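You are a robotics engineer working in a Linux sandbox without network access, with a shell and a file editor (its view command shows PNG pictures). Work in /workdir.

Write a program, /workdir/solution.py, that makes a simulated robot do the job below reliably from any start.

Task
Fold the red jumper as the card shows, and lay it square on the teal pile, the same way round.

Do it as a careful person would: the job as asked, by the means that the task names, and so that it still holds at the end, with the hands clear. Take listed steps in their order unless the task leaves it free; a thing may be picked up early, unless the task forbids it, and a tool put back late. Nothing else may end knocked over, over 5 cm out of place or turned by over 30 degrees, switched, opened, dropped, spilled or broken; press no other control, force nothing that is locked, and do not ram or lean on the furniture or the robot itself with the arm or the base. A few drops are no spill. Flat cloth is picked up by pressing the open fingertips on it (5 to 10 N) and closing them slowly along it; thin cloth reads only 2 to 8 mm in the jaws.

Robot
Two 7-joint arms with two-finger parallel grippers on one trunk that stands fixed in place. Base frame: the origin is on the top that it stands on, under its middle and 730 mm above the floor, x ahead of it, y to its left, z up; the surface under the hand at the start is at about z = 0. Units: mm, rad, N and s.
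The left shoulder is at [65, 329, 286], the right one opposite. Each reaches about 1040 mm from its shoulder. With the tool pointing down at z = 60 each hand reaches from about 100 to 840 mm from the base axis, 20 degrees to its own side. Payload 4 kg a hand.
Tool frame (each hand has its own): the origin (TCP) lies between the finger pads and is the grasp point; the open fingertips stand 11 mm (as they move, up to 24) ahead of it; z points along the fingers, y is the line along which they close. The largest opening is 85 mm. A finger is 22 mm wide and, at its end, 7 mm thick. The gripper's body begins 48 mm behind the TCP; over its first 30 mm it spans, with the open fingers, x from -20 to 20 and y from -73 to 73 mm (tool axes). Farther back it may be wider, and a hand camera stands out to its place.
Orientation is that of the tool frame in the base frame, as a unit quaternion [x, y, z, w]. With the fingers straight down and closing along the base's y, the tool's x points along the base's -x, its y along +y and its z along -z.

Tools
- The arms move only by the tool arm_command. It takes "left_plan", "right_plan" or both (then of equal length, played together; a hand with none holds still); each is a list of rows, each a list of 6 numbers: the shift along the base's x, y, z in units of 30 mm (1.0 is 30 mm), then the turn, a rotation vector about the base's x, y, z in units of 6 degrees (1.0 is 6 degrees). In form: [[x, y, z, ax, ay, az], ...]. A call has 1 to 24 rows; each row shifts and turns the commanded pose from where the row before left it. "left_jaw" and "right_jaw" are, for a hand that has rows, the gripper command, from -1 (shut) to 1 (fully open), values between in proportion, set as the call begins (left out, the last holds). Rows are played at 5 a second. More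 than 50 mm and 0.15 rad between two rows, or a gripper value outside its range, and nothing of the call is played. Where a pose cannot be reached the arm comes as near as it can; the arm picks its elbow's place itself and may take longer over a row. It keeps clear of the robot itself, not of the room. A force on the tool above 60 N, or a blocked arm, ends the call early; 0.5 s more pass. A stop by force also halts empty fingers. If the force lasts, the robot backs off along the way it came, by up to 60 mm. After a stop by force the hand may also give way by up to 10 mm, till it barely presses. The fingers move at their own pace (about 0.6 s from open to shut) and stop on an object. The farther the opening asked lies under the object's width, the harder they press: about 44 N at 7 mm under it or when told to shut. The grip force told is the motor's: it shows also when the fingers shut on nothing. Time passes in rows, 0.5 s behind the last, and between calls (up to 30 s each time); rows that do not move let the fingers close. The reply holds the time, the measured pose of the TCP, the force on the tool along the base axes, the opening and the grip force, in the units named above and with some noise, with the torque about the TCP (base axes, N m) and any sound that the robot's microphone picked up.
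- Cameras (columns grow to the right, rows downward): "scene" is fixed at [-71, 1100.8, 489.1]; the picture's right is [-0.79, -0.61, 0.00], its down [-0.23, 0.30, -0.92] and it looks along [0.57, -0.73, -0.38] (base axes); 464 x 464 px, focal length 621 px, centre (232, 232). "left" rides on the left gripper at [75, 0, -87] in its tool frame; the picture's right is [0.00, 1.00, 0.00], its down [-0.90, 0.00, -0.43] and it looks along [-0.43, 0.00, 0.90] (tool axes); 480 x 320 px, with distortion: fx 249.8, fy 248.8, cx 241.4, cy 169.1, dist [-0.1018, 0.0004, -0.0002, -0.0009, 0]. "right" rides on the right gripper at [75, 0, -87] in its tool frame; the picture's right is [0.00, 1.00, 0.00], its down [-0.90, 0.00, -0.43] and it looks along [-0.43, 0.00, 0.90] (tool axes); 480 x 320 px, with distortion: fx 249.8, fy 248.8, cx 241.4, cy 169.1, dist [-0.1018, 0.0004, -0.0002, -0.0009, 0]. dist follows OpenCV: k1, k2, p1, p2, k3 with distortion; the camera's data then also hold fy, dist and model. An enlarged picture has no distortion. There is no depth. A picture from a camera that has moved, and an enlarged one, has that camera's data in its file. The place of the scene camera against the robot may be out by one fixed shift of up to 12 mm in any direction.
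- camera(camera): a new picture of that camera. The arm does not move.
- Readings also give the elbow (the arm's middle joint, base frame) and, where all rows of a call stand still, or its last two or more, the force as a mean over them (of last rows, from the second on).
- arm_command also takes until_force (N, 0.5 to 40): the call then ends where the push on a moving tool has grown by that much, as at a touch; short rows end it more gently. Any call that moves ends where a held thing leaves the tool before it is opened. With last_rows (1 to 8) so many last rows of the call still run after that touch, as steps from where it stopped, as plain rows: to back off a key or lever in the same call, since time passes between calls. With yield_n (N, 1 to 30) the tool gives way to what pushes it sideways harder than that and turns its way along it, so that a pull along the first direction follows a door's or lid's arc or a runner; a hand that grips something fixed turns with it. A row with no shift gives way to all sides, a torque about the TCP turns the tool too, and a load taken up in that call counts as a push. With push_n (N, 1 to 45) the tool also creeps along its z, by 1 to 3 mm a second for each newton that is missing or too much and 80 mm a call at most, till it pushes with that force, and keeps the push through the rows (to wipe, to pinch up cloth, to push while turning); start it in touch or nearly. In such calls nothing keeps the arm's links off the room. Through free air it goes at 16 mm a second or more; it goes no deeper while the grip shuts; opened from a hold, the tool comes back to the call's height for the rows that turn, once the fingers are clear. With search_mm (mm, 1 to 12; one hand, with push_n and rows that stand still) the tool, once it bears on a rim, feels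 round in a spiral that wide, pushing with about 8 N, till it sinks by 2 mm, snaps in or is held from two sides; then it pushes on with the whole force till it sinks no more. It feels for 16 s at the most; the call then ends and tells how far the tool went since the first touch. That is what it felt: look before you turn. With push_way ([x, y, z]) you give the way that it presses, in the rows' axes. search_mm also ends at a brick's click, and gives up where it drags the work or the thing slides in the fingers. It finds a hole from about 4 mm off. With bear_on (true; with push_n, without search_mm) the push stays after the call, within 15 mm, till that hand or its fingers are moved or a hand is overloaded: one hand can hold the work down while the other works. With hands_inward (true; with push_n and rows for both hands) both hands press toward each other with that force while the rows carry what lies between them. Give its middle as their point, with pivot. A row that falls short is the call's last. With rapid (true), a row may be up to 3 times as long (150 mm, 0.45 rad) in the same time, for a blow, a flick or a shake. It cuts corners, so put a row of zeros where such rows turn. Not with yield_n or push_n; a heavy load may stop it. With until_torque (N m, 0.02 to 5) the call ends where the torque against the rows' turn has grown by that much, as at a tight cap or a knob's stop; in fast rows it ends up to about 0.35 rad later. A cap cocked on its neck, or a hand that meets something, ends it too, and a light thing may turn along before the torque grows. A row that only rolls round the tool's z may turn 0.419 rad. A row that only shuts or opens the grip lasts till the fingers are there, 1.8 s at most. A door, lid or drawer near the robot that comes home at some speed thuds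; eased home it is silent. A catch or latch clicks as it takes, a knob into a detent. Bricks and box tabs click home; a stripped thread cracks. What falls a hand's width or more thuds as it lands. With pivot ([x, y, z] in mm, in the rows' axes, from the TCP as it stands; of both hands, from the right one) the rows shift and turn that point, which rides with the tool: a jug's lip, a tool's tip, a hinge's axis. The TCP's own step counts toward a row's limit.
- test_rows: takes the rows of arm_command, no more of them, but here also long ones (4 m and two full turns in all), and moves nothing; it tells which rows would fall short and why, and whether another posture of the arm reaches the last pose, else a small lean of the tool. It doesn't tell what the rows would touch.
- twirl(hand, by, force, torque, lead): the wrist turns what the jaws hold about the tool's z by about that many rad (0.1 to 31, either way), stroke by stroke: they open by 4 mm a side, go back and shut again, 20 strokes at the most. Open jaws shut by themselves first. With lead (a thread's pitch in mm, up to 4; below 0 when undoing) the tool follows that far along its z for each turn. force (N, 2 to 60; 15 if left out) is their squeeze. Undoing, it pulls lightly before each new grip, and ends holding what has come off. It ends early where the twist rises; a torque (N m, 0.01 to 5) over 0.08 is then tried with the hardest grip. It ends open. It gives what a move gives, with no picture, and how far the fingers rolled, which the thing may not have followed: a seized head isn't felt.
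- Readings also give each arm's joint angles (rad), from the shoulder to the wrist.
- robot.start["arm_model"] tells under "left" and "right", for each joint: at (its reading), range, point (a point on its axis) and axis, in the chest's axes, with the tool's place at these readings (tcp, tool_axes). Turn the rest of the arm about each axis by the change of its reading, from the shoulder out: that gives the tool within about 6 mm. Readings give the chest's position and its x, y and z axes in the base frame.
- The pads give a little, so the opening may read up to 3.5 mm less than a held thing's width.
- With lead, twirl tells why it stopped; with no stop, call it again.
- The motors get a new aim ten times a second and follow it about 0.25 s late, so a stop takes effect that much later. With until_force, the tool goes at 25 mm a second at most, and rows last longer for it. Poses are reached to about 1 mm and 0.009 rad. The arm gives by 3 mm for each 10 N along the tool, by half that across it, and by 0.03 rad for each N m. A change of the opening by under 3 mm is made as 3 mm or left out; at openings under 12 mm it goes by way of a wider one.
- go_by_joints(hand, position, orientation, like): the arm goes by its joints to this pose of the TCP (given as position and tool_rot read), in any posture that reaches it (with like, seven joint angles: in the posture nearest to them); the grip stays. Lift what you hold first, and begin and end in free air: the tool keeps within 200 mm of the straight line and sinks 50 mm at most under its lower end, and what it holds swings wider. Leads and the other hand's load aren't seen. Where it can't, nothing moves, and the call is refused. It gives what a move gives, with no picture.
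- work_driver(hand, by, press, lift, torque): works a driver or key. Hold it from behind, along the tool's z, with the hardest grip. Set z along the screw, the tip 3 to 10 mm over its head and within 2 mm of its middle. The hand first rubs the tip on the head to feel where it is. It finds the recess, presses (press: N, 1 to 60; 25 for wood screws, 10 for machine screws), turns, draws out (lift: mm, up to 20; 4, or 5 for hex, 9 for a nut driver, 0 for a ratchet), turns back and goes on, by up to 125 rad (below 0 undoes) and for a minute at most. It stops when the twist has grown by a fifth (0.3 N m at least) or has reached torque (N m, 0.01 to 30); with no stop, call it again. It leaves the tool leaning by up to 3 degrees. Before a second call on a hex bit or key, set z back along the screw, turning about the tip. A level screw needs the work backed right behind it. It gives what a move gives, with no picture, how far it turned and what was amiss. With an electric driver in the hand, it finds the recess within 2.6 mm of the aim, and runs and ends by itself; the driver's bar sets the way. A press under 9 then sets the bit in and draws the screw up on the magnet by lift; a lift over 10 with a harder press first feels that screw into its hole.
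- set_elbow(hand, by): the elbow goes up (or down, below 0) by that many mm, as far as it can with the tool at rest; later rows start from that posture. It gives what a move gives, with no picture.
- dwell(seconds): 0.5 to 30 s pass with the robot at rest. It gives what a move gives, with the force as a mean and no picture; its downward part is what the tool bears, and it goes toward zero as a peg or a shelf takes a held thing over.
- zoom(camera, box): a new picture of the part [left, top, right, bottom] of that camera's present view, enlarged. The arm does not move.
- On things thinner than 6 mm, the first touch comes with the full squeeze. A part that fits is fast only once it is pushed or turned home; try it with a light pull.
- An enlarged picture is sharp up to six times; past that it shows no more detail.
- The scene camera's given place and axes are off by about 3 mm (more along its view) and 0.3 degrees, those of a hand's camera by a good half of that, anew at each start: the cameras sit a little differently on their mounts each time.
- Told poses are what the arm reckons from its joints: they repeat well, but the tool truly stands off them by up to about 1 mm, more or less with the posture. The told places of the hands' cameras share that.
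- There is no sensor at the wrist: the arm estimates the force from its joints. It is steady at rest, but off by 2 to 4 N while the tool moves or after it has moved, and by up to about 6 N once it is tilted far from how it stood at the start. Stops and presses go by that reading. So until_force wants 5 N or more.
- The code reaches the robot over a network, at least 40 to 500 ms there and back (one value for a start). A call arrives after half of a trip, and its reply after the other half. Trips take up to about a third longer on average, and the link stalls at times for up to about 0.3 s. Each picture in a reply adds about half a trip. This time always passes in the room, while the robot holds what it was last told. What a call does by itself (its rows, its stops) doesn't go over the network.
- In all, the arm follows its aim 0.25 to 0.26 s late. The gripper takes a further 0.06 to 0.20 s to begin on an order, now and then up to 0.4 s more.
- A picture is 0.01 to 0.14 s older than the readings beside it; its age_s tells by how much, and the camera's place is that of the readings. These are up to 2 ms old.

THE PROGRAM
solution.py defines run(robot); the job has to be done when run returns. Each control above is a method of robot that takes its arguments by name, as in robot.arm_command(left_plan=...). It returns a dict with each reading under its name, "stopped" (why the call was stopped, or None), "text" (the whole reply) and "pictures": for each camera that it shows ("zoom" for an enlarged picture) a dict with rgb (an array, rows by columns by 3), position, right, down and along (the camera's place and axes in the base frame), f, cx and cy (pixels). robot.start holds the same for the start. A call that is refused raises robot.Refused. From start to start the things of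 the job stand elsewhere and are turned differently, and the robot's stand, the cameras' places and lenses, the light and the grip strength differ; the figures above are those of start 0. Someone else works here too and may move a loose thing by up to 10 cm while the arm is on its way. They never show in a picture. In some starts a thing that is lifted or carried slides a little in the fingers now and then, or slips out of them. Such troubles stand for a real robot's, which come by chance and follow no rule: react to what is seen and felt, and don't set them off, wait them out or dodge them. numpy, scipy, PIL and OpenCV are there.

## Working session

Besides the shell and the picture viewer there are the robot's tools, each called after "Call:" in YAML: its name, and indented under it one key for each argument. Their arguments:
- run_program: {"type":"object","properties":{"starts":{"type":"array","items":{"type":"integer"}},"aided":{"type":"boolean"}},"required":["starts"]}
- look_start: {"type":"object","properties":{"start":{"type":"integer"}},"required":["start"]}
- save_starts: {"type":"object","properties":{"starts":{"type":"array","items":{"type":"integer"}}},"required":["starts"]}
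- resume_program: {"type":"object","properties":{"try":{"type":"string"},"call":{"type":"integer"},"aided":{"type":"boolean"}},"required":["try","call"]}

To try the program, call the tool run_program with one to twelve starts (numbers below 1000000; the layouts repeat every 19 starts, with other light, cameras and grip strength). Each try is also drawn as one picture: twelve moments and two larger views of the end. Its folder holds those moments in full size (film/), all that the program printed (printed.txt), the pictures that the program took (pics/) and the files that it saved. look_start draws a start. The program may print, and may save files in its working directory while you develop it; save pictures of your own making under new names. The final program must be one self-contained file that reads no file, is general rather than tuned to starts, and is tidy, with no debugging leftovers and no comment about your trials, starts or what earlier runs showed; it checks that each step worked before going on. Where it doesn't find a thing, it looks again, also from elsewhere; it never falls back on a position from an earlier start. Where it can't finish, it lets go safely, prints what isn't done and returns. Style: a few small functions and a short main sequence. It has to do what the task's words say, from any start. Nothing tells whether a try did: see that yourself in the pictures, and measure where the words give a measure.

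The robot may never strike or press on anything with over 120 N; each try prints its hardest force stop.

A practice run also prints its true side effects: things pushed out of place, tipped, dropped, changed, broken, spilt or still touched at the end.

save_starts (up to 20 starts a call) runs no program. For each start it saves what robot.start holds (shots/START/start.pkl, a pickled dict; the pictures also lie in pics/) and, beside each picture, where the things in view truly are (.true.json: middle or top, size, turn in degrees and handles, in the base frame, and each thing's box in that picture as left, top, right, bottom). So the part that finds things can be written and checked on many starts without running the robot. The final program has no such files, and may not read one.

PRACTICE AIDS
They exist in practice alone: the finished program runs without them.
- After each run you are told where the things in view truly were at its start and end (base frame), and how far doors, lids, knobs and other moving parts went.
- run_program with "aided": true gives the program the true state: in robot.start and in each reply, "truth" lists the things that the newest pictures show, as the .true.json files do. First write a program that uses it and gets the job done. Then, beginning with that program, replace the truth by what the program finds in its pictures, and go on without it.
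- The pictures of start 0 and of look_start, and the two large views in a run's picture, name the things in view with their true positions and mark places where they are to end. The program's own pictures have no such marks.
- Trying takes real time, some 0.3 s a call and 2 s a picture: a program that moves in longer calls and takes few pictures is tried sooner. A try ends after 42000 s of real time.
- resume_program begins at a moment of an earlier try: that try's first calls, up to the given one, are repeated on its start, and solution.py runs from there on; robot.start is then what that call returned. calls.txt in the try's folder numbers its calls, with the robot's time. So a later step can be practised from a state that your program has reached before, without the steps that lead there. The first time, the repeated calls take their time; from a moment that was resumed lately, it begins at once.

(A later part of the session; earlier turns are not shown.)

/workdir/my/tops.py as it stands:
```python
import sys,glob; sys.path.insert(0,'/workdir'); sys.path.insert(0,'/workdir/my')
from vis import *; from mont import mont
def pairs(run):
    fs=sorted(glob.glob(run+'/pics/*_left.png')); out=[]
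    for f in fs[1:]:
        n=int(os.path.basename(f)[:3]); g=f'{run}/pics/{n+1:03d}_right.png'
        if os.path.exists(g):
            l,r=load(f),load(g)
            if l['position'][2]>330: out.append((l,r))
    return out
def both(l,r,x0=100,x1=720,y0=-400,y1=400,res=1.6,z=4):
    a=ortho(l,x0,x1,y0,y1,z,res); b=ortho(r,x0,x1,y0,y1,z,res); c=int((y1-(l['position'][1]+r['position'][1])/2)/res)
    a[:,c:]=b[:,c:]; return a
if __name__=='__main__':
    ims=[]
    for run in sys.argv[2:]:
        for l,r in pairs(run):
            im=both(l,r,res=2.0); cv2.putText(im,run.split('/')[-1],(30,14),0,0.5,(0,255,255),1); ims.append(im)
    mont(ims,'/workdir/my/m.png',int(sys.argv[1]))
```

```bash
cd /workdir; for d in runs/034_start*; do echo "== $d $(grep -o "'lead': [0-9]" $d/log.txt) T$(grep -c TROUBLE $d/log.txt)"; grep -E "band|\[press\]|\[drew\]|RESULT|misfit" $d/log.txt | sed -e 's/ r:\[.*//' -e 's/real=[0-9]* //' | cut -c1-150; done
```

```text
== runs/034_start876 'lead': 2 T2
RESULT u -93 62 v -81 85 box [-93.4 -88.1] [63.8 91.5] neck [56.5 16.4] z70.0 top 98.0 cz 69.0 pile 272.0 422.0 -25
RESULT u -71 88 v -83 95 box [-73.8 -88.1] [98.  98.2] neck [99.2 33.7] z47.0 top 99.0 cz 69.0 pile 272.0 422.0 -25
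    band 24 9 moved 0
RESULT u -77 87 v -82 94 box [-78.9 -86.9] [95.4 96.6] neck [97.4 32.8] z49.0 top 92.0 cz 67.0 pile 272.0 422.0 -25
misfit 8.972369969317185
== runs/034_start880 'lead': 2 T0
RESULT u -103 58 v -67 85 box [-105.5  -79.5] [62.1 90.2] neck [55.2 -0.5] z65.0 top 99.0 cz 69.0 pile 327.0 273.0 23
RESULT u -97 66 v -70 87 box [-100.4  -80. ] [71.5 92. ] neck [69.8  2.9] z55.0 top 97.0 cz 68.0 pile 327.0 273.0 23
    band -8 3 moved 0
[press] t=313.4 l:[342, 279, 47, 26, -5, -2] F[3, -2, 12] w86.1 sw6
[drew] t=314.7 l:[365, 290, 45, 24, -6, -3] F[-4, -3, 10] w85.1 sw8
RESULT u -90 76 v -69 86 box [-93.3 -81.4] [81.2 94.6] neck [81.9  3.1] z53.0 top 97.0 cz 68.0 pile 327.0 273.0 23
    band 6 2 moved 0
[press] t=322.0 l:[356, 285, 46, 25, -6, -2] F[-2, -1, 9] w85.6 sw8
[drew] t=322.9 l:[365, 289, 45, 23, -6, -3] F[-5, -2, 9] w85.6 sw9
RESULT u -88 79 v -69 87 box [-92.1 -80.6] [84.9 95.6] neck [84.5  4.2] z53.0 top 97.0 cz 68.0 pile 327.0 273.0 23
    band 8 2 moved 0
RESULT u -91 79 v -70 87 box [-93.3 -77.7] [83.1 93.8] neck [84.   5.5] z53.0 top 94.0 cz 66.0 pile 327.0 273.0 23
misfit 16.332006194532894
== runs/034_start881 'lead': 2 T0
== runs/034_start885 'lead': 2 T2
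RESULT u -105 58 v -81 73 box [-107.1  -86.1] [60.5 78. ] neck [ 46.3 -10.4] z57.0 top 101.0 cz 70.0 pile 334.0 391.0 -2
RESULT u -103 58 v -82 74 box [-107.1  -86.1] [62. 80.] neck [52.2 -6.2] z58.0 top 99.0 cz 70.0 pile 334.0 391.0 -2
    band -27 2 moved 1
[press] t=304.5 l:[332, 391, 47, 0, -6, 0] F[-2, 1, 12] w85.5 sw-1
[drew] t=306.0 l:[373, 390, 45, -2, -6, 0] F[-4, 1, 10] w86.7 sw0
RESULT u -77 83 v -81 75 box [-78.1 -85.6] [92. 84.] neck [85.3 -7.9] z59.0 top 97.0 cz 69.0 pile 334.0 391.0 -2
    band 7 1 moved 20
[press] t=314.4 l:[367, 390, 47, -1, -6, 1] F[-2, 0, 10] w85.5 sw-1
[drew] t=315.5 l:[390, 389, 46, -2, -6, 0] F[-4, 1, 7] w86.1 sw-1
RESULT u -61 99 v -80 78 box [-61.4 -85. ] [106.2  86.8] neck [102.3  -9.2] z57.0 top 97.0 cz 69.0 pile 334.0 391.0 -2
    band 25 -1 moved 33
[press] t=324.0 l:[384, 390, 47, -4, -6, 1] F[-2, 1, 9] w85.5 sw-3
[drew] t=324.9 l:[393, 389, 46, -2, -6, 0] F[-3, 1, 6] w86.1 sw-3
RESULT u -64 99 v -78 78 box [-64.6 -82.2] [105.9  83. ] neck [103.3  -8.2] z58.0 top 93.0 cz 67.0 pile 334.0 391.0 -2
misfit 22.29190127532999
== runs/034_start889 'lead': 2 T0
RESULT u -96 71 v -76 81 box [-95.7 -87.2] [73.2 86.7] neck [56.5 10.8] z62.0 top 101.0 cz 70.0 pile 319.0 401.0 -19
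RESULT u -94 71 v -79 81 box [-94.4 -87.8] [73.2 86.2] neck [63.7 11.1] z58.0 top 101.0 cz 69.0 pile 319.0 401.0 -19
    band -16 4 moved 1
[press] t=347.4 l:[328, 398, 47, -14, -6, 2] F[0, -2, 12] w85.9 sw-1
[drew] t=349.1 l:[362, 386, 45, -18, -6, 2] F[-3, -1, 9] w85.9 sw-1
RESULT u -74 88 v -81 81 box [-73.6 -89.1] [94.2 87.4] neck [92.2 11.2] z56.0 top 100.0 cz 69.0 pile 319.0 401.0 -19
    band 14 4 moved 0
RESULT u -79 88 v -81 82 box [-79.2 -84.7] [91.7 86.9] neck [90.  11.5] z56.0 top 93.0 cz 66.0 pile 319.0 401.0 -19
misfit 7.460859966183904
== runs/034_start892 'lead': 2 T0
RESULT u -90 67 v -88 88 box [ -91.8 -101.1] [69.9 94.4] neck [64.  15.2] z55.0 top 96.0 cz 68.0 pile 286.0 399.0 -7
RESULT u -81 82 v -90 90 box [ -83.1 -102.6] [88.1 92.9] neck [87.4 13.1] z53.0 top 93.0 cz 67.0 pile 286.0 399.0 -7
    band 7 7 moved 0
[press] t=343.5 l:[317, 394, 46, -1, -6, 0] F[-1, -2, 8] w85.6 sw-5
[drew] t=344.6 l:[326, 393, 46, -7, -6, 1] F[-3, 1, 6] w85.6 sw-5
RESULT u -80 85 v -90 90 box [ -81.8 -103.1] [89.8 94.4] neck [89.4 13.3] z52.0 top 93.0 cz 67.0 pile 286.0 399.0 -7
    band 9 4 moved 0
RESULT u -83 84 v -90 90 box [ -84.1 -102.9] [89.5 94.4] neck [89.4 13.3] z52.0 top 87.0 cz 65.0 pile 286.0 399.0 -7
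misfit 4.317378083216198
== runs/034_start896 'lead': 3 T1
RESULT u -95 69 v -83 80 box [-97.1 -94.5] [72.5 87.8] neck [65.2 -9. ] z55.0 top 98.0 cz 69.0 pile 327.0 436.0 -11
RESULT u -80 88 v -81 86 box [-79.9 -95.7] [93.6 91.7] neck [95.6 -2.8] z49.0 top 97.0 cz 68.0 pile 327.0 436.0 -11
    band 14 0 moved 0
RESULT u -83 88 v -81 86 box [-83.  -94.9] [92.8 90.6] neck [95.2 -0.9] z50.0 top 92.0 cz 66.0 pile 327.0 436.0 -11
misfit 5.08813117409197
== runs/034_start900 'lead': 3 T0
== runs/034_start901 'lead': 3 T1
RESULT u -93 69 v -74 82 box [-93.6 -83.2] [75.5 91.4] neck [63.1 -7.8] z71.0 top 101.0 cz 69.0 pile 337.0 464.0 -19
RESULT u -90 72 v -77 83 box [-92.8 -84.4] [81.8 92. ] neck [71.3 -7.1] z56.0 top 97.0 cz 68.0 pile 337.0 464.0 -19
    band -1 -5 moved 0
[press] t=343.1 l:[359, 456, 47, -25, -6, 2] F[-3, -1, 6] w85.6 sw-2
[drew] t=344.5 l:[377, 450, 46, -19, -6, 2] F[-3, 2, 7] w85.6 sw-2
RESULT u -81 83 v -77 82 box [-83.3 -86.9] [90.7 90.2] neck [84.  -3.9] z54.0 top 96.0 cz 68.0 pile 337.0 464.0 -19
    band 10 -1 moved 0
RESULT u -84 83 v -76 82 box [-84.6 -82.5] [89.4 88.9] neck [83.6 -2.9] z54.0 top 91.0 cz 66.0 pile 337.0 464.0 -19
misfit 9.76047925602451
== runs/034_start905 'lead': 3 T1
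RESULT u -91 83 v -77 80 box [-92.7 -90. ] [83.9 84.6] neck [60.4  1.4] z57.0 top 97.0 cz 68.0 pile 271.0 392.0 -20
RESULT u -80 84 v -81 85 box [-80.7 -90.2] [90.  87.9] neck [87.6  2.9] z59.0 top 95.0 cz 68.0 pile 271.0 392.0 -20
    band 7 1 moved 0
RESULT u -83 84 v -79 85 box [-83.7 -87.7] [89.3 88.8] neck [86.3  3.5] z59.0 top 90.0 cz 66.0 pile 271.0 392.0 -20
misfit 7.283163213112445
== runs/034_start907 'lead': 3 T0
RESULT u -95 79 v -82 78 box [-97.  -87.1] [79.8 89.7] neck [63.5 -9. ] z67.0 top 94.0 cz 68.0 pile 277.0 643.0 -32
RESULT u -81 87 v -81 86 box [-82.6 -87.7] [93.7 91.5] neck [94.6 -0.1] z54.0 top 92.0 cz 67.0 pile 277.0 643.0 -32
    band 9 -1 moved 0
RESULT u -84 86 v -82 85 box [-84.8 -86.2] [91.  90.2] neck [92.9 -1.2] z55.0 top 90.0 cz 66.0 pile 277.0 643.0 -32
misfit 3.9769337573490304
== runs/034_start909 'lead': 3 T1
RESULT u -87 76 v -74 79 box [-91.6 -89.8] [79.  84.6] neck [ 65.6 -11.3] z63.0 top 98.0 cz 69.0 pile 322.0 452.0 2
RESULT u -77 82 v -87 81 box [-77.9 -92.2] [88.9 86.5] neck [ 88.1 -26.1] z55.0 top 99.0 cz 69.0 pile 322.0 452.0 2
    band 9 -1 moved 0
RESULT u -81 82 v -86 77 box [-81.5 -92. ] [86.9 82.6] neck [ 86.1 -27. ] z56.0 top 95.0 cz 67.0 pile 322.0 452.0 2
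misfit 8.603836375825281
```

```bash
cd /workdir && python3 my/final.py 3 034 ""
```

```text
(no output)
```

View /workdir/my/m.png

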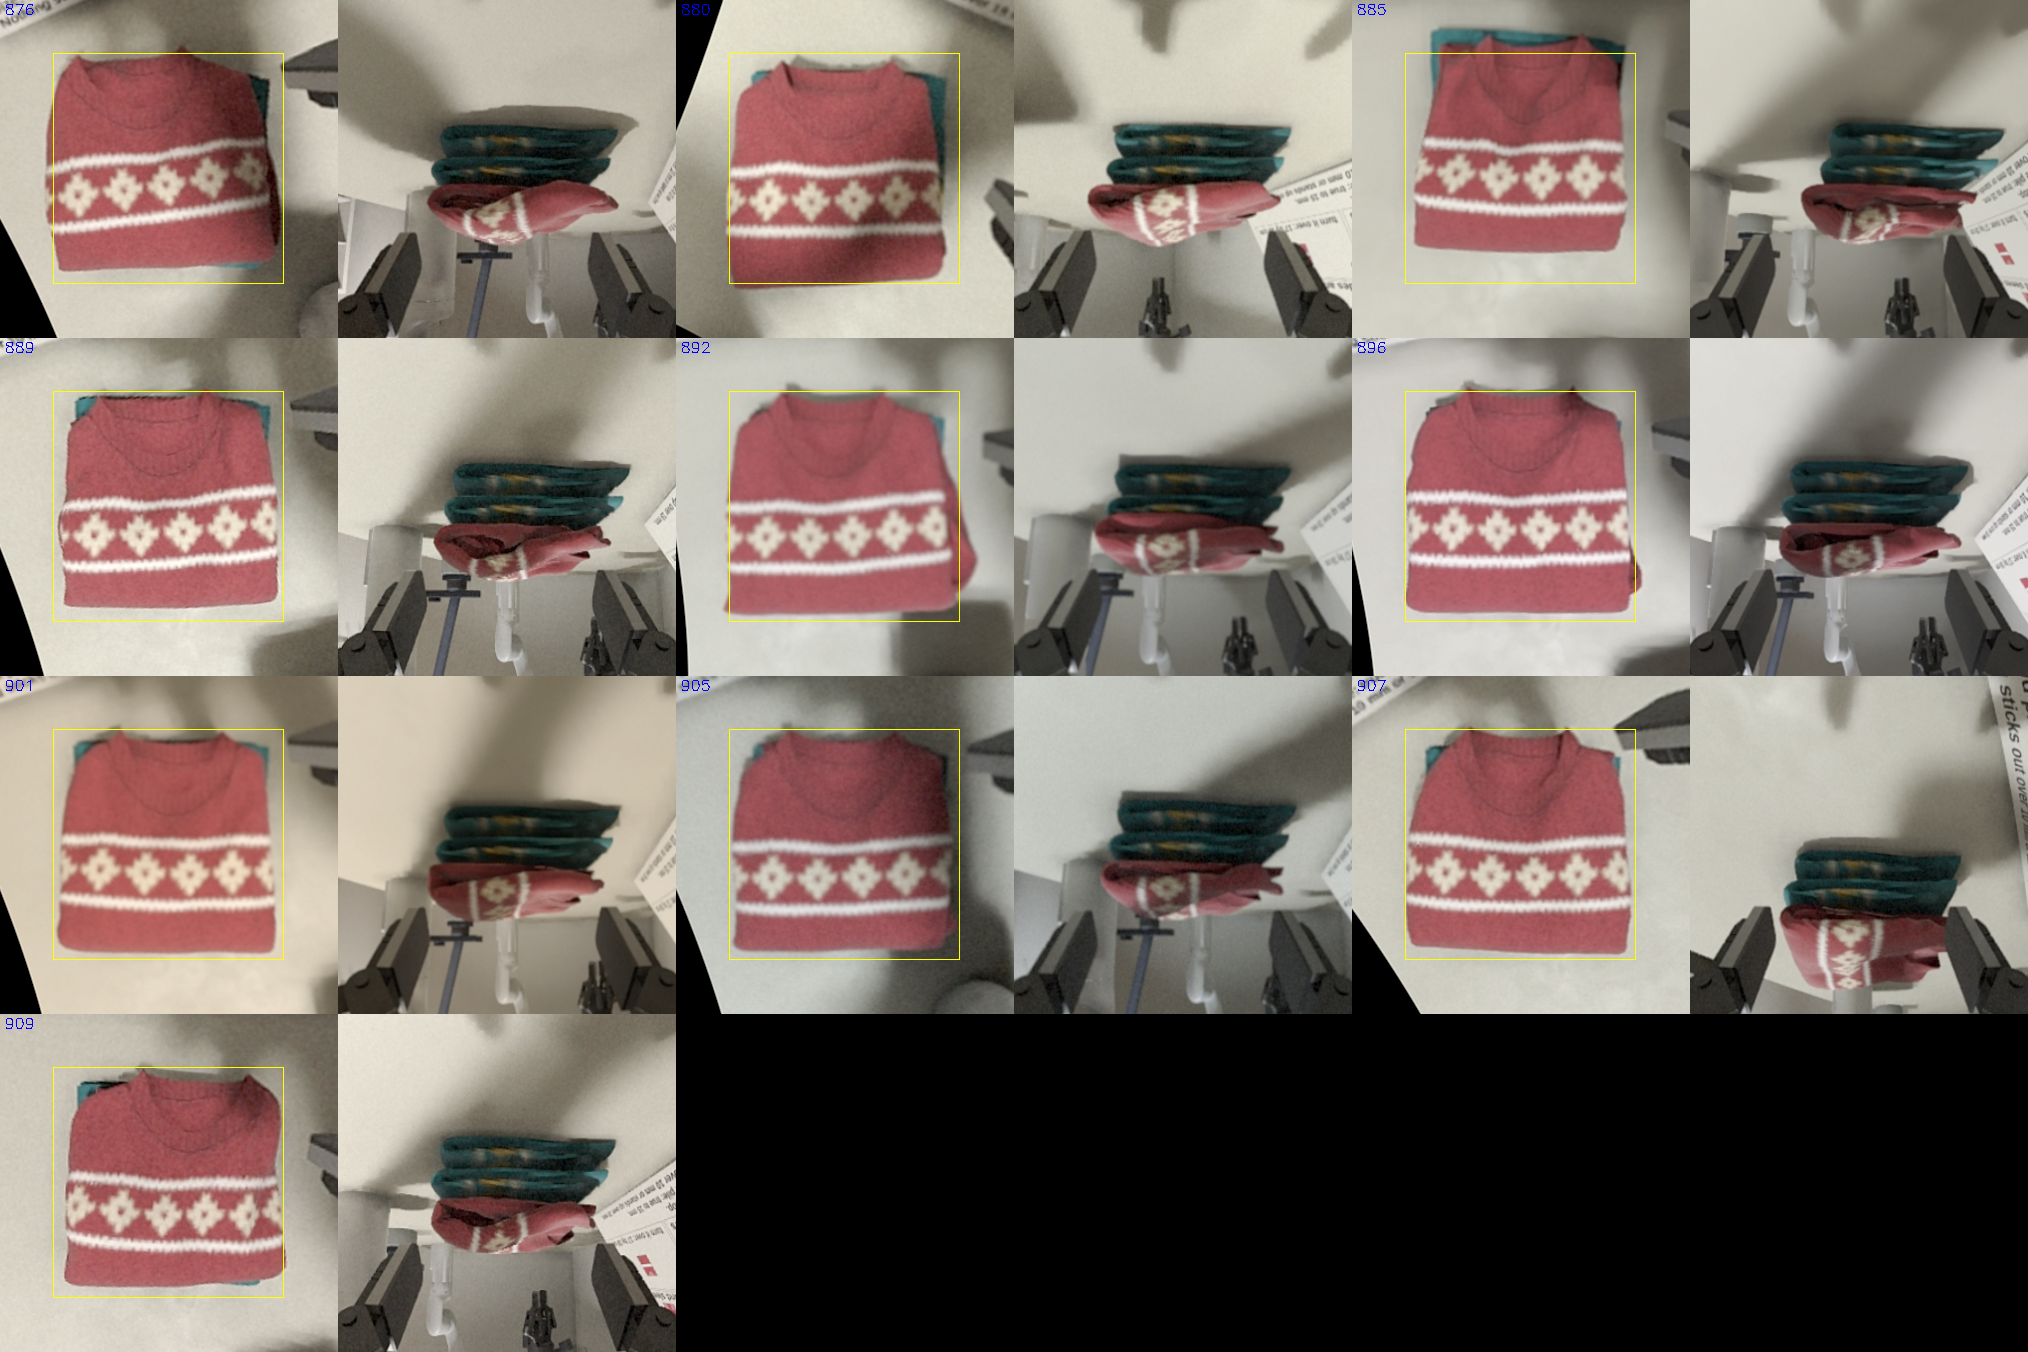

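```bash
cd /workdir; ls runs | tail -15; wc -l src/*.py; cat src/a_motion.py
```

```text
033_start824
033_start843
033_start862
034_start876
034_start880
034_start881
034_start885
034_start889
034_start892
034_start896
034_start900
034_start901
034_start905
034_start907
034_start909
  369 src/a_motion.py
  146 src/b_vision.py
   89 src/c_hands.py
  412 src/d_steps.py
    2 src/v.py
   38 src/x_air.py
   27 src/x_elbow.py
   50 src/z_dev.py
 1133 total
"""Folds the red jumper as the card shows and lays it on the teal pile.

Lengths are in mm and angles in degrees. A pose is that of the shut fingertips:
x, y, z, the heading of the hand's camera, and how far the tool points off the
vertical along x and y. On the jumper, u runs from the neck to the hem and v to
the robot's left.
"""
import cv2
import numpy as np
from scipy.spatial.transform import Rotation, Slerp

HANDS = ('left', 'right')
SIDE = {'left': 1, 'right': -1}
OTHER = {'left': 'right', 'right': 'left'}

UPPER_ARM, FOREARM, HAND, TIP = 421, 314, 334, 24
CARD_HALF, CARD_HEIGHT, CARD_SLOPE = 210, 265, 0.5
CARD_TO_WALL, CARD_TO_CORNER, SHELF_DEPTH, SHELF_HEIGHT = 223, 1180, 250, 608
NEAREST, FARTHEST, MOST_BEND = 256, 722, 1.94


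class Trouble(Exception):
    """A step did not work."""


class Knock(Exception):
    """A hand has met something hard, so the room is not as it seemed."""


# ---------------------------------------------------------------- geometry

def unit(angle):
    return np.array([np.cos(np.radians(angle)), np.sin(np.radians(angle))])


def bearing(vector):
    return np.degrees(np.arctan2(vector[1], vector[0]))


def wrap(angle, period=360):
    return (angle + period / 2) % period - period / 2


def length(vectors):
    return np.linalg.norm(vectors, axis=-1, keepdims=True)


class Frame:
    """Axes u, v on the table."""

    def __init__(self, origin, angle):
        self.origin, self.angle = np.array(origin, float), angle
        self.u, self.v = unit(angle), unit(angle + 90)

    def at(self, u, v):
        return self.origin + u * self.u + v * self.v

    def local(self, points):
        return (points - self.origin) @ np.array([self.u, self.v]).T


def pose(xy, z, heading, lean=(0, 0)):
    return np.array([*xy, z, heading, *lean], float)


def shifted(p, xy=(0, 0), z=0):
    return p + pose(xy, z, 0)


def rotation(p):
    lean = np.stack([p[..., 5], -p[..., 4], 0 * p[..., 4]], -1)
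    turn = Rotation.from_rotvec(p[..., 3:4] * [0, 0, 1], degrees=True)
    return Rotation.from_rotvec(lean, degrees=True) * turn * Rotation.from_quat([1, 0, 0, 0])


def shoulder(hand):
    return np.array([60, 330 * SIDE[hand], 286.0])


def wrist_at(p):
    return p[..., :3] - rotation(p).apply([0, 0, HAND])


def hand_parts(path, wrist):
    """The middles of the gripper's body and of its camera."""
    body = path[:, :3] + (wrist - path[:, :3]) / 3
    return body, body + 75 * np.c_[unit(path[:, 3]).T, 0 * path[:, 3]]


def drawn_back(width):
    """How far the open fingertips stand behind the shut ones."""
    return np.interp(width, [0, 20, 40, 60, 85], [0, 0.4, 2.1, 5.6, 13])


def elbow_at(hand, wrist, swing):
    """Where the elbow is when it is swung outward by that angle from its highest place."""
    reach = length(wrist - shoulder(hand))
    along = (wrist - shoulder(hand)) / reach
    out = np.cross([0, 0, 1], along)
    out /= length(out)
    foot = (UPPER_ARM ** 2 - FOREARM ** 2 + reach ** 2) / (2 * reach)
    radius = np.sqrt(np.maximum(UPPER_ARM ** 2 - foot ** 2, 1))
    up, aside = unit(swing)
    return shoulder(hand) + foot * along + radius * (up * np.cross(along, out) + aside * SIDE[hand] * out)


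def arm_points(hand, wrist, swings):
    """Points along the forearm and the upper arm, for each of these swings."""
    elbows, parts = elbow_at(hand, wrist, np.c_[swings]), np.linspace(0, 1, 5)[:, None, None]
    return np.concatenate([elbows + parts * (wrist - elbows), elbows + parts[1:3] * (shoulder(hand) - elbows)])


def leans_back(hand, wrists):
    """Whether the upper arm passes the upright on this path; there a swing of the elbow would twist the shoulder."""
    return length(wrists - shoulder(hand) - [0, 0, UPPER_ARM]).min() < FOREARM + 5


def joint_angles(hand, wrist, turn, swing):
    elbow = elbow_at(hand, wrist, swing)
    upper = elbow - shoulder(hand)
    ahead = np.sign(upper[:2] @ (wrist - shoulder(hand))[:2])
    j1, j2 = np.radians(bearing(ahead * upper)), ahead * np.arccos(upper[2] / UPPER_ARM)
    link = Rotation.from_euler('ZY', [j1, j2])
    fore = link.inv().apply(wrist - elbow)
    j3, j4 = np.radians(bearing(fore)), np.arccos(fore[2] / length(fore)[0])
    link = link * Rotation.from_euler('ZY', [j3, j4])
    j5, j6, j7 = (link.inv() * turn).as_euler('ZYZ')
    k = SIDE[hand]
    return np.array([-k * j1, j2, k * j3, j4, k * j5, j6, k * wrap(j7 - np.pi, 2 * np.pi)])


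def drifting(hand, wrists, turns, swing):
    """The swings of the elbow along a path on which the arm moves its joints as little as it can."""
    swings = [swing]
    for i in range(1, len(wrists)):
        before = joint_angles(hand, wrists[i - 1], turns[i - 1], swings[-1])
        same, more = (wrap(joint_angles(hand, wrists[i], turns[i], swings[-1] + a) - before, np.pi) for a in (0, 1))
        swings.append(swings[-1] - np.clip((more - same) @ same / ((more - same) @ (more - same)), -6, 6))
    return np.array(swings)[:, None]


# ---------------------------------------------------------------- moving

class Arms:
    """Moves the hands along paths and keeps wrists and elbows clear of the room."""

    def __init__(self, robot):
        self.robot, self.state = robot, robot.start
        self.card = None
        self.heading, self.sunk = {}, dict.fromkeys(HANDS, 0)
        for hand in HANDS:
            azimuth = bearing(np.array(self.state[hand + '_position']) - shoulder(hand))
            self.heading[hand] = azimuth - SIDE[hand] * np.degrees(self.state[hand + '_joint angles'][6])

    @property
    def wall(self):
        return self.card[0] + CARD_TO_WALL

    def pose(self, hand):
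        tool = Rotation.from_quat(self.state[hand + '_tool_rot'])
        axis = tool.apply([0, 0, 1])
        lean = unit(bearing(axis)) * np.degrees(np.arccos(np.clip(-axis[2], -1, 1)))
        upright = Rotation.from_rotvec([-lean[1], lean[0], 0], degrees=True) * tool
        heading = self.heading[hand] + wrap(bearing(upright.apply([1, 0, 0])) - self.heading[hand])
        return np.array([*(self.state[hand + '_position'] + TIP * axis + self.sunk[hand]), heading, *lean])

    def width(self, hand):
        return self.state[hand + '_width']

    def overlap(self, points, radius):
        """How far, along x, balls at these points reach into the wall, its shelf or the card."""
        x, y, z = (points + [radius, 0, 0]).T
        shelf = np.minimum(x - (self.wall - SHELF_DEPTH), 3 * (z + radius - SHELF_HEIGHT))
        card = np.min([x + radius / 4 - self.card[0] - CARD_SLOPE * np.minimum(z, CARD_HEIGHT),
                       2 * (CARD_HEIGHT + radius - z), 2 * (CARD_HALF + radius - abs(y - self.card[1]))], 0)
        return np.max([x - self.wall, shelf, card, 0 * x], 0)

    def swing(self, hand):
        """By how much the elbow is swung outward now."""
        elbows = elbow_at(hand, wrist_at(self.pose(hand)), np.arange(-90, 91)[:, None])
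        return np.argmin(length(elbows - self.state[hand + '_elbow'])) - 90

    def elbow_overlap(self, hand, wrists, swing):
        """How far, for each place of the wrist, the elbow reaches into the shelf and into the side wall."""
        elbows = elbow_at(hand, wrists, swing)
        (x, y, z), axle = elbows.T, np.cross(elbows - shoulder(hand), wrists - elbows)
        needed = np.interp(abs(axle / length(axle)).T[0], [0.65, 0.85], [85, 101])
        gap = np.hypot(np.maximum(self.wall - SHELF_DEPTH - x, 0), np.maximum(SHELF_HEIGHT - z, 0))
        return np.maximum([needed - gap, self.card[1] - CARD_TO_CORNER + 133 - y], 0)

    def elbow_fault(self, hand, wrists, swings, margin):
        return max(self.elbow_overlap(hand, wrists, swings + off).max() for off in (-margin, 0, margin))

    def swing_elbow(self, hand, swing):
        """Lifts or lowers the elbow toward that swing, as far as that goes without passing over the top."""
        wrist, now = wrist_at(self.pose(hand)), self.swing(hand)
        aim = np.sign(now) * max(swing * np.sign(now), 12)
        if abs(aim - now) > 4 and (swing * now > 0 or abs(now) > 12):
            by = elbow_at(hand, wrist, aim)[2] - elbow_at(hand, wrist, now)[2]
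            self.state = self.robot.set_elbow(hand=hand, by=float(by))

    def can_flip(self, hand):
        """Whether the hand has the free air that its arm needs to go by its joints."""
        p = self.pose(hand)
        return p[2] > 45 and length(p[:3] - self.pose(OTHER[hand])[:3])[0] > 150

    def swing_costs(self, hand, wrists, turns, rows):
        """For each swing that the elbow could take, how badly it would fare in the next rows of this path."""
        now, near = self.swing(hand), wrists[:rows]
        drift = drifting(hand, near, turns[:rows], now) - now
        outward = self.elbow_fault(hand, wrists, 10, 12) / 4

        def cost(a):
            on_way = self.elbow_overlap(hand, wrists[0], np.linspace(now, a, 12)[:, None]).max(0)
            return (self.elbow_fault(hand, near, a + drift, 4 if a == now else 9) + abs(a - now) / 15
                    + outward * (a + drift.max() > (-3 if a == now else -9)) + 3 * max(on_way.max() - max(on_way[0], 8), 0))
        free = self.can_flip(hand)
        swings = [a for a in range(-51, 82, 3) if abs(a) > 10 and abs(a - now) > 4 and (free or a * now > 0)]
        return {a: cost(a) for a in [now] + swings if a >= now or elbow_at(hand, wrists[0], a)[0] > 40}

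    def mind_elbows(self, costs):
        """Takes the cheapest pair of swings that keeps the arms apart."""
        left, right = (costs.get(h, {self.swing(h): 0}) for h in HANDS)
        limbs = [arm_points(h, wrist_at(self.pose(h)), list(c)) for h, c in zip(HANDS, (left, right))]
        gaps = length(limbs[0][:, None, :, None] - limbs[1][:, None]).min((0, 1, 4))
        total = np.hypot(np.c_[list(left.values())], list(right.values())) + 2 * np.maximum(138 - gaps, 0)
        best = {h: list(c)[i] for h, c, i in zip(HANDS, (left, right), np.unravel_index(total.argmin(), total.shape))}
        for hand in sorted((h for h in HANDS if best[h] != self.swing(h)), key=lambda h: self.swing(h) - best[h]):
            swing, p = best[hand], self.pose(hand)
            say('    elbow', hand, self.swing(hand), '->', swing, wrist_at(p).round(), 'cost', round(total.min()), 'gap', round(gaps.flat[total.argmin()]))  # dev
            self.swing_elbow(hand, swing)
            if self.can_flip(hand) and self.swing(hand) * swing <= 0 and abs(self.swing(hand) - swing) > 6:
                self.go_by_joints(hand, p, np.clip(swing, -12, 12))
                self.swing_elbow(hand, swing)
            if abs(self.swing(hand) - swing) > 6: say('    elbow got', self.swing(hand))  # dev

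    def safe_rows(self, hand, wrists, turns):
        """How many rows can be played before the elbow has to be seen to again."""
        drift = drifting(hand, wrists[:7], turns[:7], -30) + 30
        return max([2] + [n for n in range(3, 7) if not self.elbow_fault(hand, wrists[:n + 1], drift[:n + 1] - 30, 6)])

    def wrist_push(self, hand, paths, wrists):
        """The shift that takes the wrist into reach, and it and the camera away from all that they could meet."""
        tips, wrist = paths[hand][:, :3], wrists[hand]
        (body, camera), (other_body, other_camera) = (hand_parts(paths[h], wrists[h]) for h in (hand, OTHER[hand]))
        reach = length(wrist - shoulder(hand))
        push = (wrist - shoulder(hand)) / reach * (np.clip(reach, NEAREST, FARTHEST) - reach)
        forearm = (wrist - elbow_at(hand, wrist, 0)) / FOREARM
        inward, outward = (2 * self.elbow_overlap(hand, wrist, swing)[0] for swing in (-22, 22))
        can_retreat = np.clip((reach[:, 0] - NEAREST - 20) / 40, 0, 1)
        knuckles = [tips + 0.22 * (wrist - tips) + 48 * k * np.c_[unit(paths[hand][:, 3] + 90).T, 0 * reach] for k in (-1, 1)]
        push[:, 0] -= np.max([self.overlap(wrist - back * forearm, room) for back, room in ((0, 68), (80, 52), (160, 56))]
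                             + [4 * self.overlap(knuckle, 14) for knuckle in knuckles]
                             + [3 * self.overlap(camera, 26), inward * can_retreat], 0)
        push[:, 1] -= SIDE[hand] * np.minimum(inward, outward) * (1 - can_retreat)
        for h, part, room in ((hand, 0.4, 130), (OTHER[hand], 0.4, 135), (OTHER[hand], 1, 175)):
            off = (tips + part * (wrist - tips) - shoulder(h)) * [1, 1, 0]
            push[:, :1] += np.maximum(room - length(off), 0) / part
        bend = np.arccos(np.clip((forearm * (tips - wrist)).sum(1, keepdims=True) / HAND, -1, 1))
        push -= forearm * 150 * np.maximum(bend - MOST_BEND, 0)
        for off, room in ((wrist - wrists[OTHER[hand]], 175), (camera - other_body, 88), (body - other_camera, 88)):
            push += off / length(off) * np.maximum(room - length(off), 0) * 88 / room
        return push

    def eased(self, paths):
        """The tool's turns along the paths, leant no more than the wrists need."""
        count = len(next(iter(paths.values())))
        both = {h: paths.get(h, np.tile(self.pose(h), (count, 1))) for h in HANDS}
        wanted = {h: -rotation(both[h]).apply([0, 0, 1]) for h in HANDS}
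        wrist = {h: both[h][:, :3] + HAND * wanted[h] for h in HANDS}
        for _ in range(150):
            for h, path in paths.items():
                back = wrist[h] + 0.6 * self.wrist_push(h, both, wrist) - path[:, :3]
                wrist[h][1:] = (path[:, :3] + HAND * back / length(back))[1:]
        turns = {}
        for h, path in paths.items():
            back = (wrist[h] - path[:, :3]) / HAND
            least = np.c_[np.cross(wanted[h], back), 1 + (wanted[h] * back).sum(1)]
            turns[h] = Rotation.from_quat(least) * rotation(path)
        return turns

    def leant(self, hand, p, nearest=NEAREST):
        """The pose, leant across the fingers where that brings it into reach and leaves both tips level."""
        def cost(q):
            reach = length(wrist_at(q) - shoulder(hand))[0]
            return abs(reach - np.clip(reach, nearest, FARTHEST)) + 2 * length(q - p)[0]
        return min((p + pose((0, 0), 0, 0, a * unit(p[3])) for a in range(-28, 29)), key=cost)

    def touching(self, goals, width, press):
        """The goals at the height where the lowest fingertip is that far into the table."""
        turns = self.eased({h: np.array([shifted(g, z=-press - g[2])] * 2) for h, g in goals.items()})
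        corners = [[x, y * (width / 2 + 7), -drawn_back(width)] for x in (-11, 11) for y in (-1, 1)]
        return {h: pose(g[:2], -press - turns[h][1].apply(corners)[:, 2].min(), g[3], g[4:]) for h, g in goals.items()}

    def rows(self, goals, step, turn):
        """Places and turns of the tool, one for each row, through the goals."""
        knots = len(next(iter(goals.values())))
        fine = np.linspace(0, knots, 24 * knots + 1)
        paths = {h: np.array([np.interp(fine, range(knots + 1), c) for c in np.vstack([self.pose(h), g]).T]).T
                 for h, g in goals.items()}
        for h, path in paths.items():
            out = path[1:, :3] - shoulder(h)
            path[1:, :2] -= (out / length(out) * np.maximum(length(out) - (FARTHEST + HAND - 6), 0))[:, :2]
        turns = self.eased(paths)
        places = {h: paths[h][:, :3] - turns[h].apply([0, 0, TIP]) for h in paths}
        cost = [length(np.diff(places[h], axis=0))[:, 0] / step for h in paths]
        cost += [np.degrees((turns[h][1:] * turns[h][:-1].inv()).magnitude()) / turn for h in paths]
        clock = np.r_[0, np.cumsum(np.max(cost, 0) + 1e-6)]
        stops = clock[::24]
        ticks = np.concatenate([[0]] + [np.linspace(a, b, int(np.ceil(b - a)) + 1)[1:] for a, b in zip(stops, stops[1:])])
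        return {h: (np.array([np.interp(ticks, clock, c) for c in places[h].T]).T,
                    Slerp(clock, turns[h])(np.minimum(ticks, clock[-1]))) for h in paths}

    def move(self, goals, jaw=None, step=48, turn=8, pressing=False):
        """Takes each hand in goals through its pose or list of poses, both in step."""
        goals = {h: np.reshape(g, (-1, 6)) for h, g in goals.items()}
        rows = self.rows(goals, step, turn)
        count = len(next(iter(rows.values()))[0]) - 1
        wrists = {h: places - turns.apply([0, 0, HAND - TIP]) for h, (places, turns) in rows.items()}
        tight = [h for h in rows if any(self.elbow_fault(h, wrists[h], a, 12)
                                        for a in (10, drifting(h, wrists[h], rows[h][1], self.swing(h))))]
        last = 0
        while last < count:
            call, first = {}, last
            size = min([24] + [self.safe_rows(h, wrists[h][first:], rows[h][1][first:]) for h in tight])
            last = first + -((first - count) // -((first - count) // size))
            self.mind_elbows({h: self.swing_costs(h, wrists[h][first:], rows[h][1][first:], last + 3 - first)
                              for h in tight if not leans_back(h, wrists[h][first:])})
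            for h, (places, turns) in rows.items():
                spins = (turns[first + 1:last + 1] * turns[first:last].inv()).as_rotvec(degrees=True)
                call[h + '_plan'] = np.c_[np.diff(places[first:last + 1], axis=0) / 30, spins / 6].tolist()
                if jaw is not None:
                    call[h + '_jaw'] = jaw / 42.5 - 1
            self.state = self.robot.arm_command(**call)
            for h, (places, turns) in rows.items():
                self.sunk[h] = (places[last] - self.state[h + '_position']) * (pressing and not self.state['stopped'])
                for aim in turns[first + 1:last + 1].apply([1, 0, 0]):
                    self.heading[h] += wrap(bearing(aim) - self.heading[h])
            if 'force' in (self.state['stopped'] or ''):
                raise Knock('a hand met something hard')
            miss = max(length(places[last] - self.state[h + '_position'])[0] for h, (places, _) in rows.items())
            if miss > 30:
                raise Trouble(f"a move ended {miss:.0f} mm short ({self.state['stopped'] or 'out of reach'})")

    def hold(self, hands, jaw):
        self.move({h: self.pose(h) for h in hands}, jaw)

    def go_by_joints(self, hand, p, swing):
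        try:
            self.state = self.robot.go_by_joints(hand=hand, position=self.state[hand + '_position'],
                                                 orientation=rotation(p).as_quat().tolist(),
                                                 like=joint_angles(hand, wrist_at(p), rotation(p), swing).tolist())
            self.heading[hand] = p[3]
        except self.robot.Refused:
            return

    def unwind(self, hand, heading=None):
        """Brings a free arm into its plain posture, elbow up as far as there is room, and turns the hand."""
        p = self.pose(hand)
        p[3] = p[3] if heading is None else heading
        swing = min(range(0, -37, -3), key=lambda a: self.elbow_fault(hand, wrist_at(p)[None], a, 9))
        self.swing_elbow(hand, swing)
        if abs(joint_angles(hand, wrist_at(p), rotation(p), swing) - self.state[hand + '_joint angles']).max() > 0.45:
            self.go_by_joints(hand, p, swing)
        if abs(self.heading[hand] - p[3]) > 30:
            self.move({hand: p})

    def picture(self, camera):
        return self.robot.camera(camera=camera)['pictures'][camera]
```

```bash
cd /workdir; cat src/b_vision.py
```

```text
# ---------------------------------------------------------------- seeing

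RED, TEAL, PILE_HEIGHT, PILE_HALF = 0.17, -0.08, 51, 86
BODY_LENGTH, SHOULDER_OUT = 355, 152
FOLD_AT_SHOULDER, FOLD_AT_HEM = 94, 76
GRID = np.stack(np.meshgrid(np.arange(0, 780, 2.0), np.arange(-640, 900, 2.0), indexing='ij'), -1)


def project(picture, points):
    off = points - np.array(picture['position'])
    depth = np.maximum(off @ picture['along'], 1e-3)
    x, y = off @ picture['right'] / depth, off @ picture['down'] / depth
    k1, k2, p1, p2, k3 = picture.get('dist', np.zeros(5))
    r = np.minimum(x * x + y * y, 2.5)
    gain = 1 + r * (k1 + r * (k2 + r * k3))
    x, y = x * gain + 2 * p1 * x * y + p2 * (r + 2 * x * x), y * gain + p1 * (r + 2 * y * y) + 2 * p2 * x * y
    return picture['cx'] + picture['f'] * x, picture['cy'] + picture.get('fy', picture['f']) * y


def redness(picture):
    """Above zero on red cloth and below it on teal, whatever the light."""
    rgb = cv2.GaussianBlur(picture['rgb'].astype(np.float32), (0, 0), 0.7)
    rgb *= 150 / np.percentile(rgb[:190].reshape(-1, 3), 60, axis=0)
    return (rgb[..., 0] - rgb[..., 1]) / (rgb.sum(-1) + 25)


def sample(picture, image, xy, z):
    """The image's values at a grid of places; 0 where they are out of view."""
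    points = np.dstack([xy, np.broadcast_to(z, xy.shape[:2])])
    column, row = (a.astype(np.float32) for a in project(picture, points))
    return cv2.remap(image, column, row, cv2.INTER_LINEAR)


def largest_patch(mask, gap=3, link=1):
    """The table points of the largest part of a mask on GRID, its gaps filled and near pieces counted in."""
    mask = cv2.morphologyEx(mask.astype(np.uint8), cv2.MORPH_CLOSE, np.ones((gap, gap), np.uint8))
    mask = cv2.medianBlur(mask, 3)
    count, labels, stats, _ = cv2.connectedComponentsWithStats(cv2.dilate(mask, np.ones((link, link), np.uint8)))
    return GRID[labels * mask == 1 + np.argmax(stats[1:, 4])] if count > 1 else np.empty((0, 2))


def find_card(picture, near=None):
    """The middle of the card's foot, from its four red figures; None if they don't show."""
    feet = GRID[120::2, 320::2]
    figures = [(y, z) for y in (-108, -92, 92, 108) for z in (93, 113, 180, 215)]
    blanks = [(y, z) for y in (-160, -45, 0, 45, 160) for z in (103, 160)] + [(y, z) for y in (-100, 100) for z in (60, 143)]
    red = np.clip(redness(picture) / 0.12, 0, 1).astype(np.float32)
    on, off = (np.mean([sample(picture, red, feet + [CARD_SLOPE * z, y], z) for y, z in spots], 0)
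               for spots in (figures, blanks))
    score = cv2.GaussianBlur(on - off, (0, 0), 1.5)
    if near is not None:
        score[length(feet - near)[..., 0] > 115] = 0
    return feet[np.unravel_index(np.argmax(score), score.shape)] if score.max() > 0.25 else None


def find_pile(picture):
    """The frame of the teal pile seen from above, u toward its collar; None if it is not all in view."""
    red = sample(picture, redness(picture), GRID, PILE_HEIGHT - 6)
    teal = largest_patch(red < TEAL, 15)
    if len(teal) < 100:
        return None
    centre, size, angle = cv2.minAreaRect(teal.astype(np.float32))
    if not 165 < min(size) <= max(size) < 225:
        return None
    frames = [Frame(centre, wrap(angle + turn + 2)) for turn in (0, 90, 180, 270)]
    inside = (abs(frames[0].local(GRID)) < 72).all(-1)
    band = GRID[inside & (red > 0.4 * np.median(red[inside]))]
    return min(frames, key=lambda f: f.local(band)[:, 0].mean() + f.local(band)[:, 0].std())


def pile_shift(picture, pile):
    """How far the pile's collar end shows beyond where it lay."""
    teal = pile.local(GRID[sample(picture, redness(picture), GRID, PILE_HEIGHT - 6) < TEAL])
    end = teal[(abs(teal - [95, 0]) < [45, 80]).all(1), 0]
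    return max(np.percentile(end, 97) - PILE_HALF, 0) if len(end) > 60 else 0


def misfit(picture, pile):
    """By how much the worst edge of the red jumper is off that of the pile."""
    points = pile.local(largest_patch(sample(picture, redness(picture), GRID, 76) > RED, 15)) - [pile_shift(picture, pile), 0]
    return max(abs(k * edge(points, axis, k, -70, 70) - PILE_HALF) for axis in (0, 1) for k in (-1, 1))


def find_band(picture, pile):
    """How far along the pile the upper line of the red jumper's band lies, and how it is turned."""
    red, local = sample(picture, redness(picture), GRID, 78), pile.local(GRID)
    collar = edge(pile.local(largest_patch(red > RED, 15)), 0, 1, -60, 60)
    inside = (abs(local[..., 1]) < 60) & (abs(local[..., 0] - collar + 85) < 45)
    band = local[inside & (red < 0.6 * np.median(red[inside]))]
    left, right = edge(band, 0, 1, 16, 56), edge(band, 0, 1, -56, -16)
    return (left + right) / 2, bearing([72, right - left])


def find_tip(points, direction):
    """The middle of the cloth's outermost tip in that direction."""
    if not len(points):
        raise Trouble('the red jumper is out of view')
    tip = points[np.argmax(points @ unit(direction))]
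    return points[length(points - tip)[:, 0] < 40].mean(0)


def edge(points, axis, sign, low, high):
    """The cloth's usual outer limit along one axis, between two values of the other."""
    across = points[:, 1 - axis]
    strips = [points[(across >= a) & (across < a + 4), axis] for a in np.arange(low, high, 4)]
    limits = [(sign * strip).max() for strip in strips if len(strip)]
    if not limits:
        raise Trouble('the jumper does not lie as it should')
    return sign * (np.median(limits) + 0.7)


def sides(points, u):
    """The left and the right edge of the jumper's body at u."""
    body = points[abs(points[:, 1]) < 185]
    return np.array([edge(body, 1, k, u - 8, u + 8) for k in (1, -1)])


def find_body(points):
    """The frame of the spread jumper, from its hem and its sides."""
    if len(points) < 1000:
        raise Trouble('the red jumper is out of view')
    body = Frame((0, np.median(points[points[:, 0] > points[:, 0].max() - 100, 1])), 0)
    back = np.array([-150, -120, -90, -60, -30])
    for _ in range(3):
        local = body.local(points)
        hem = edge(local, 0, 1, -70, 70)
        slope, v = np.polyfit(back, [sides(local, hem + b).mean() for b in back], 1)
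        skew = (edge(local, 0, 1, v - 95, v - 35) - edge(local, 0, 1, v + 35, v + 95)) / 130
        angle = body.angle + bearing([1, 0.6 * slope + 0.4 * skew])
        body = Frame(body.at(hem, v) - BODY_LENGTH * unit(angle), angle)
    return body


def find_cuff(points, k):
    """The middle of the end of the sleeve that lies out to side k, and the sleeve's direction."""
    root = np.array([96, 40 * k])
    sleeve = points[k * points[:, 1] > max(FOLD_AT_SHOULDER + 15, (k * points[:, 1]).max() - 70)] - root
    if len(sleeve) < 20:
        raise Trouble('the cuff was not found')
    end = sleeve[length(sleeve)[:, 0] > length(sleeve).max() - 45]
    along = end @ unit(bearing(end.mean(0)))
    reach = np.percentile(along, 97)
    direction = bearing(end[along > reach - 22].mean(0))
    return root + reach * unit(direction), direction
```

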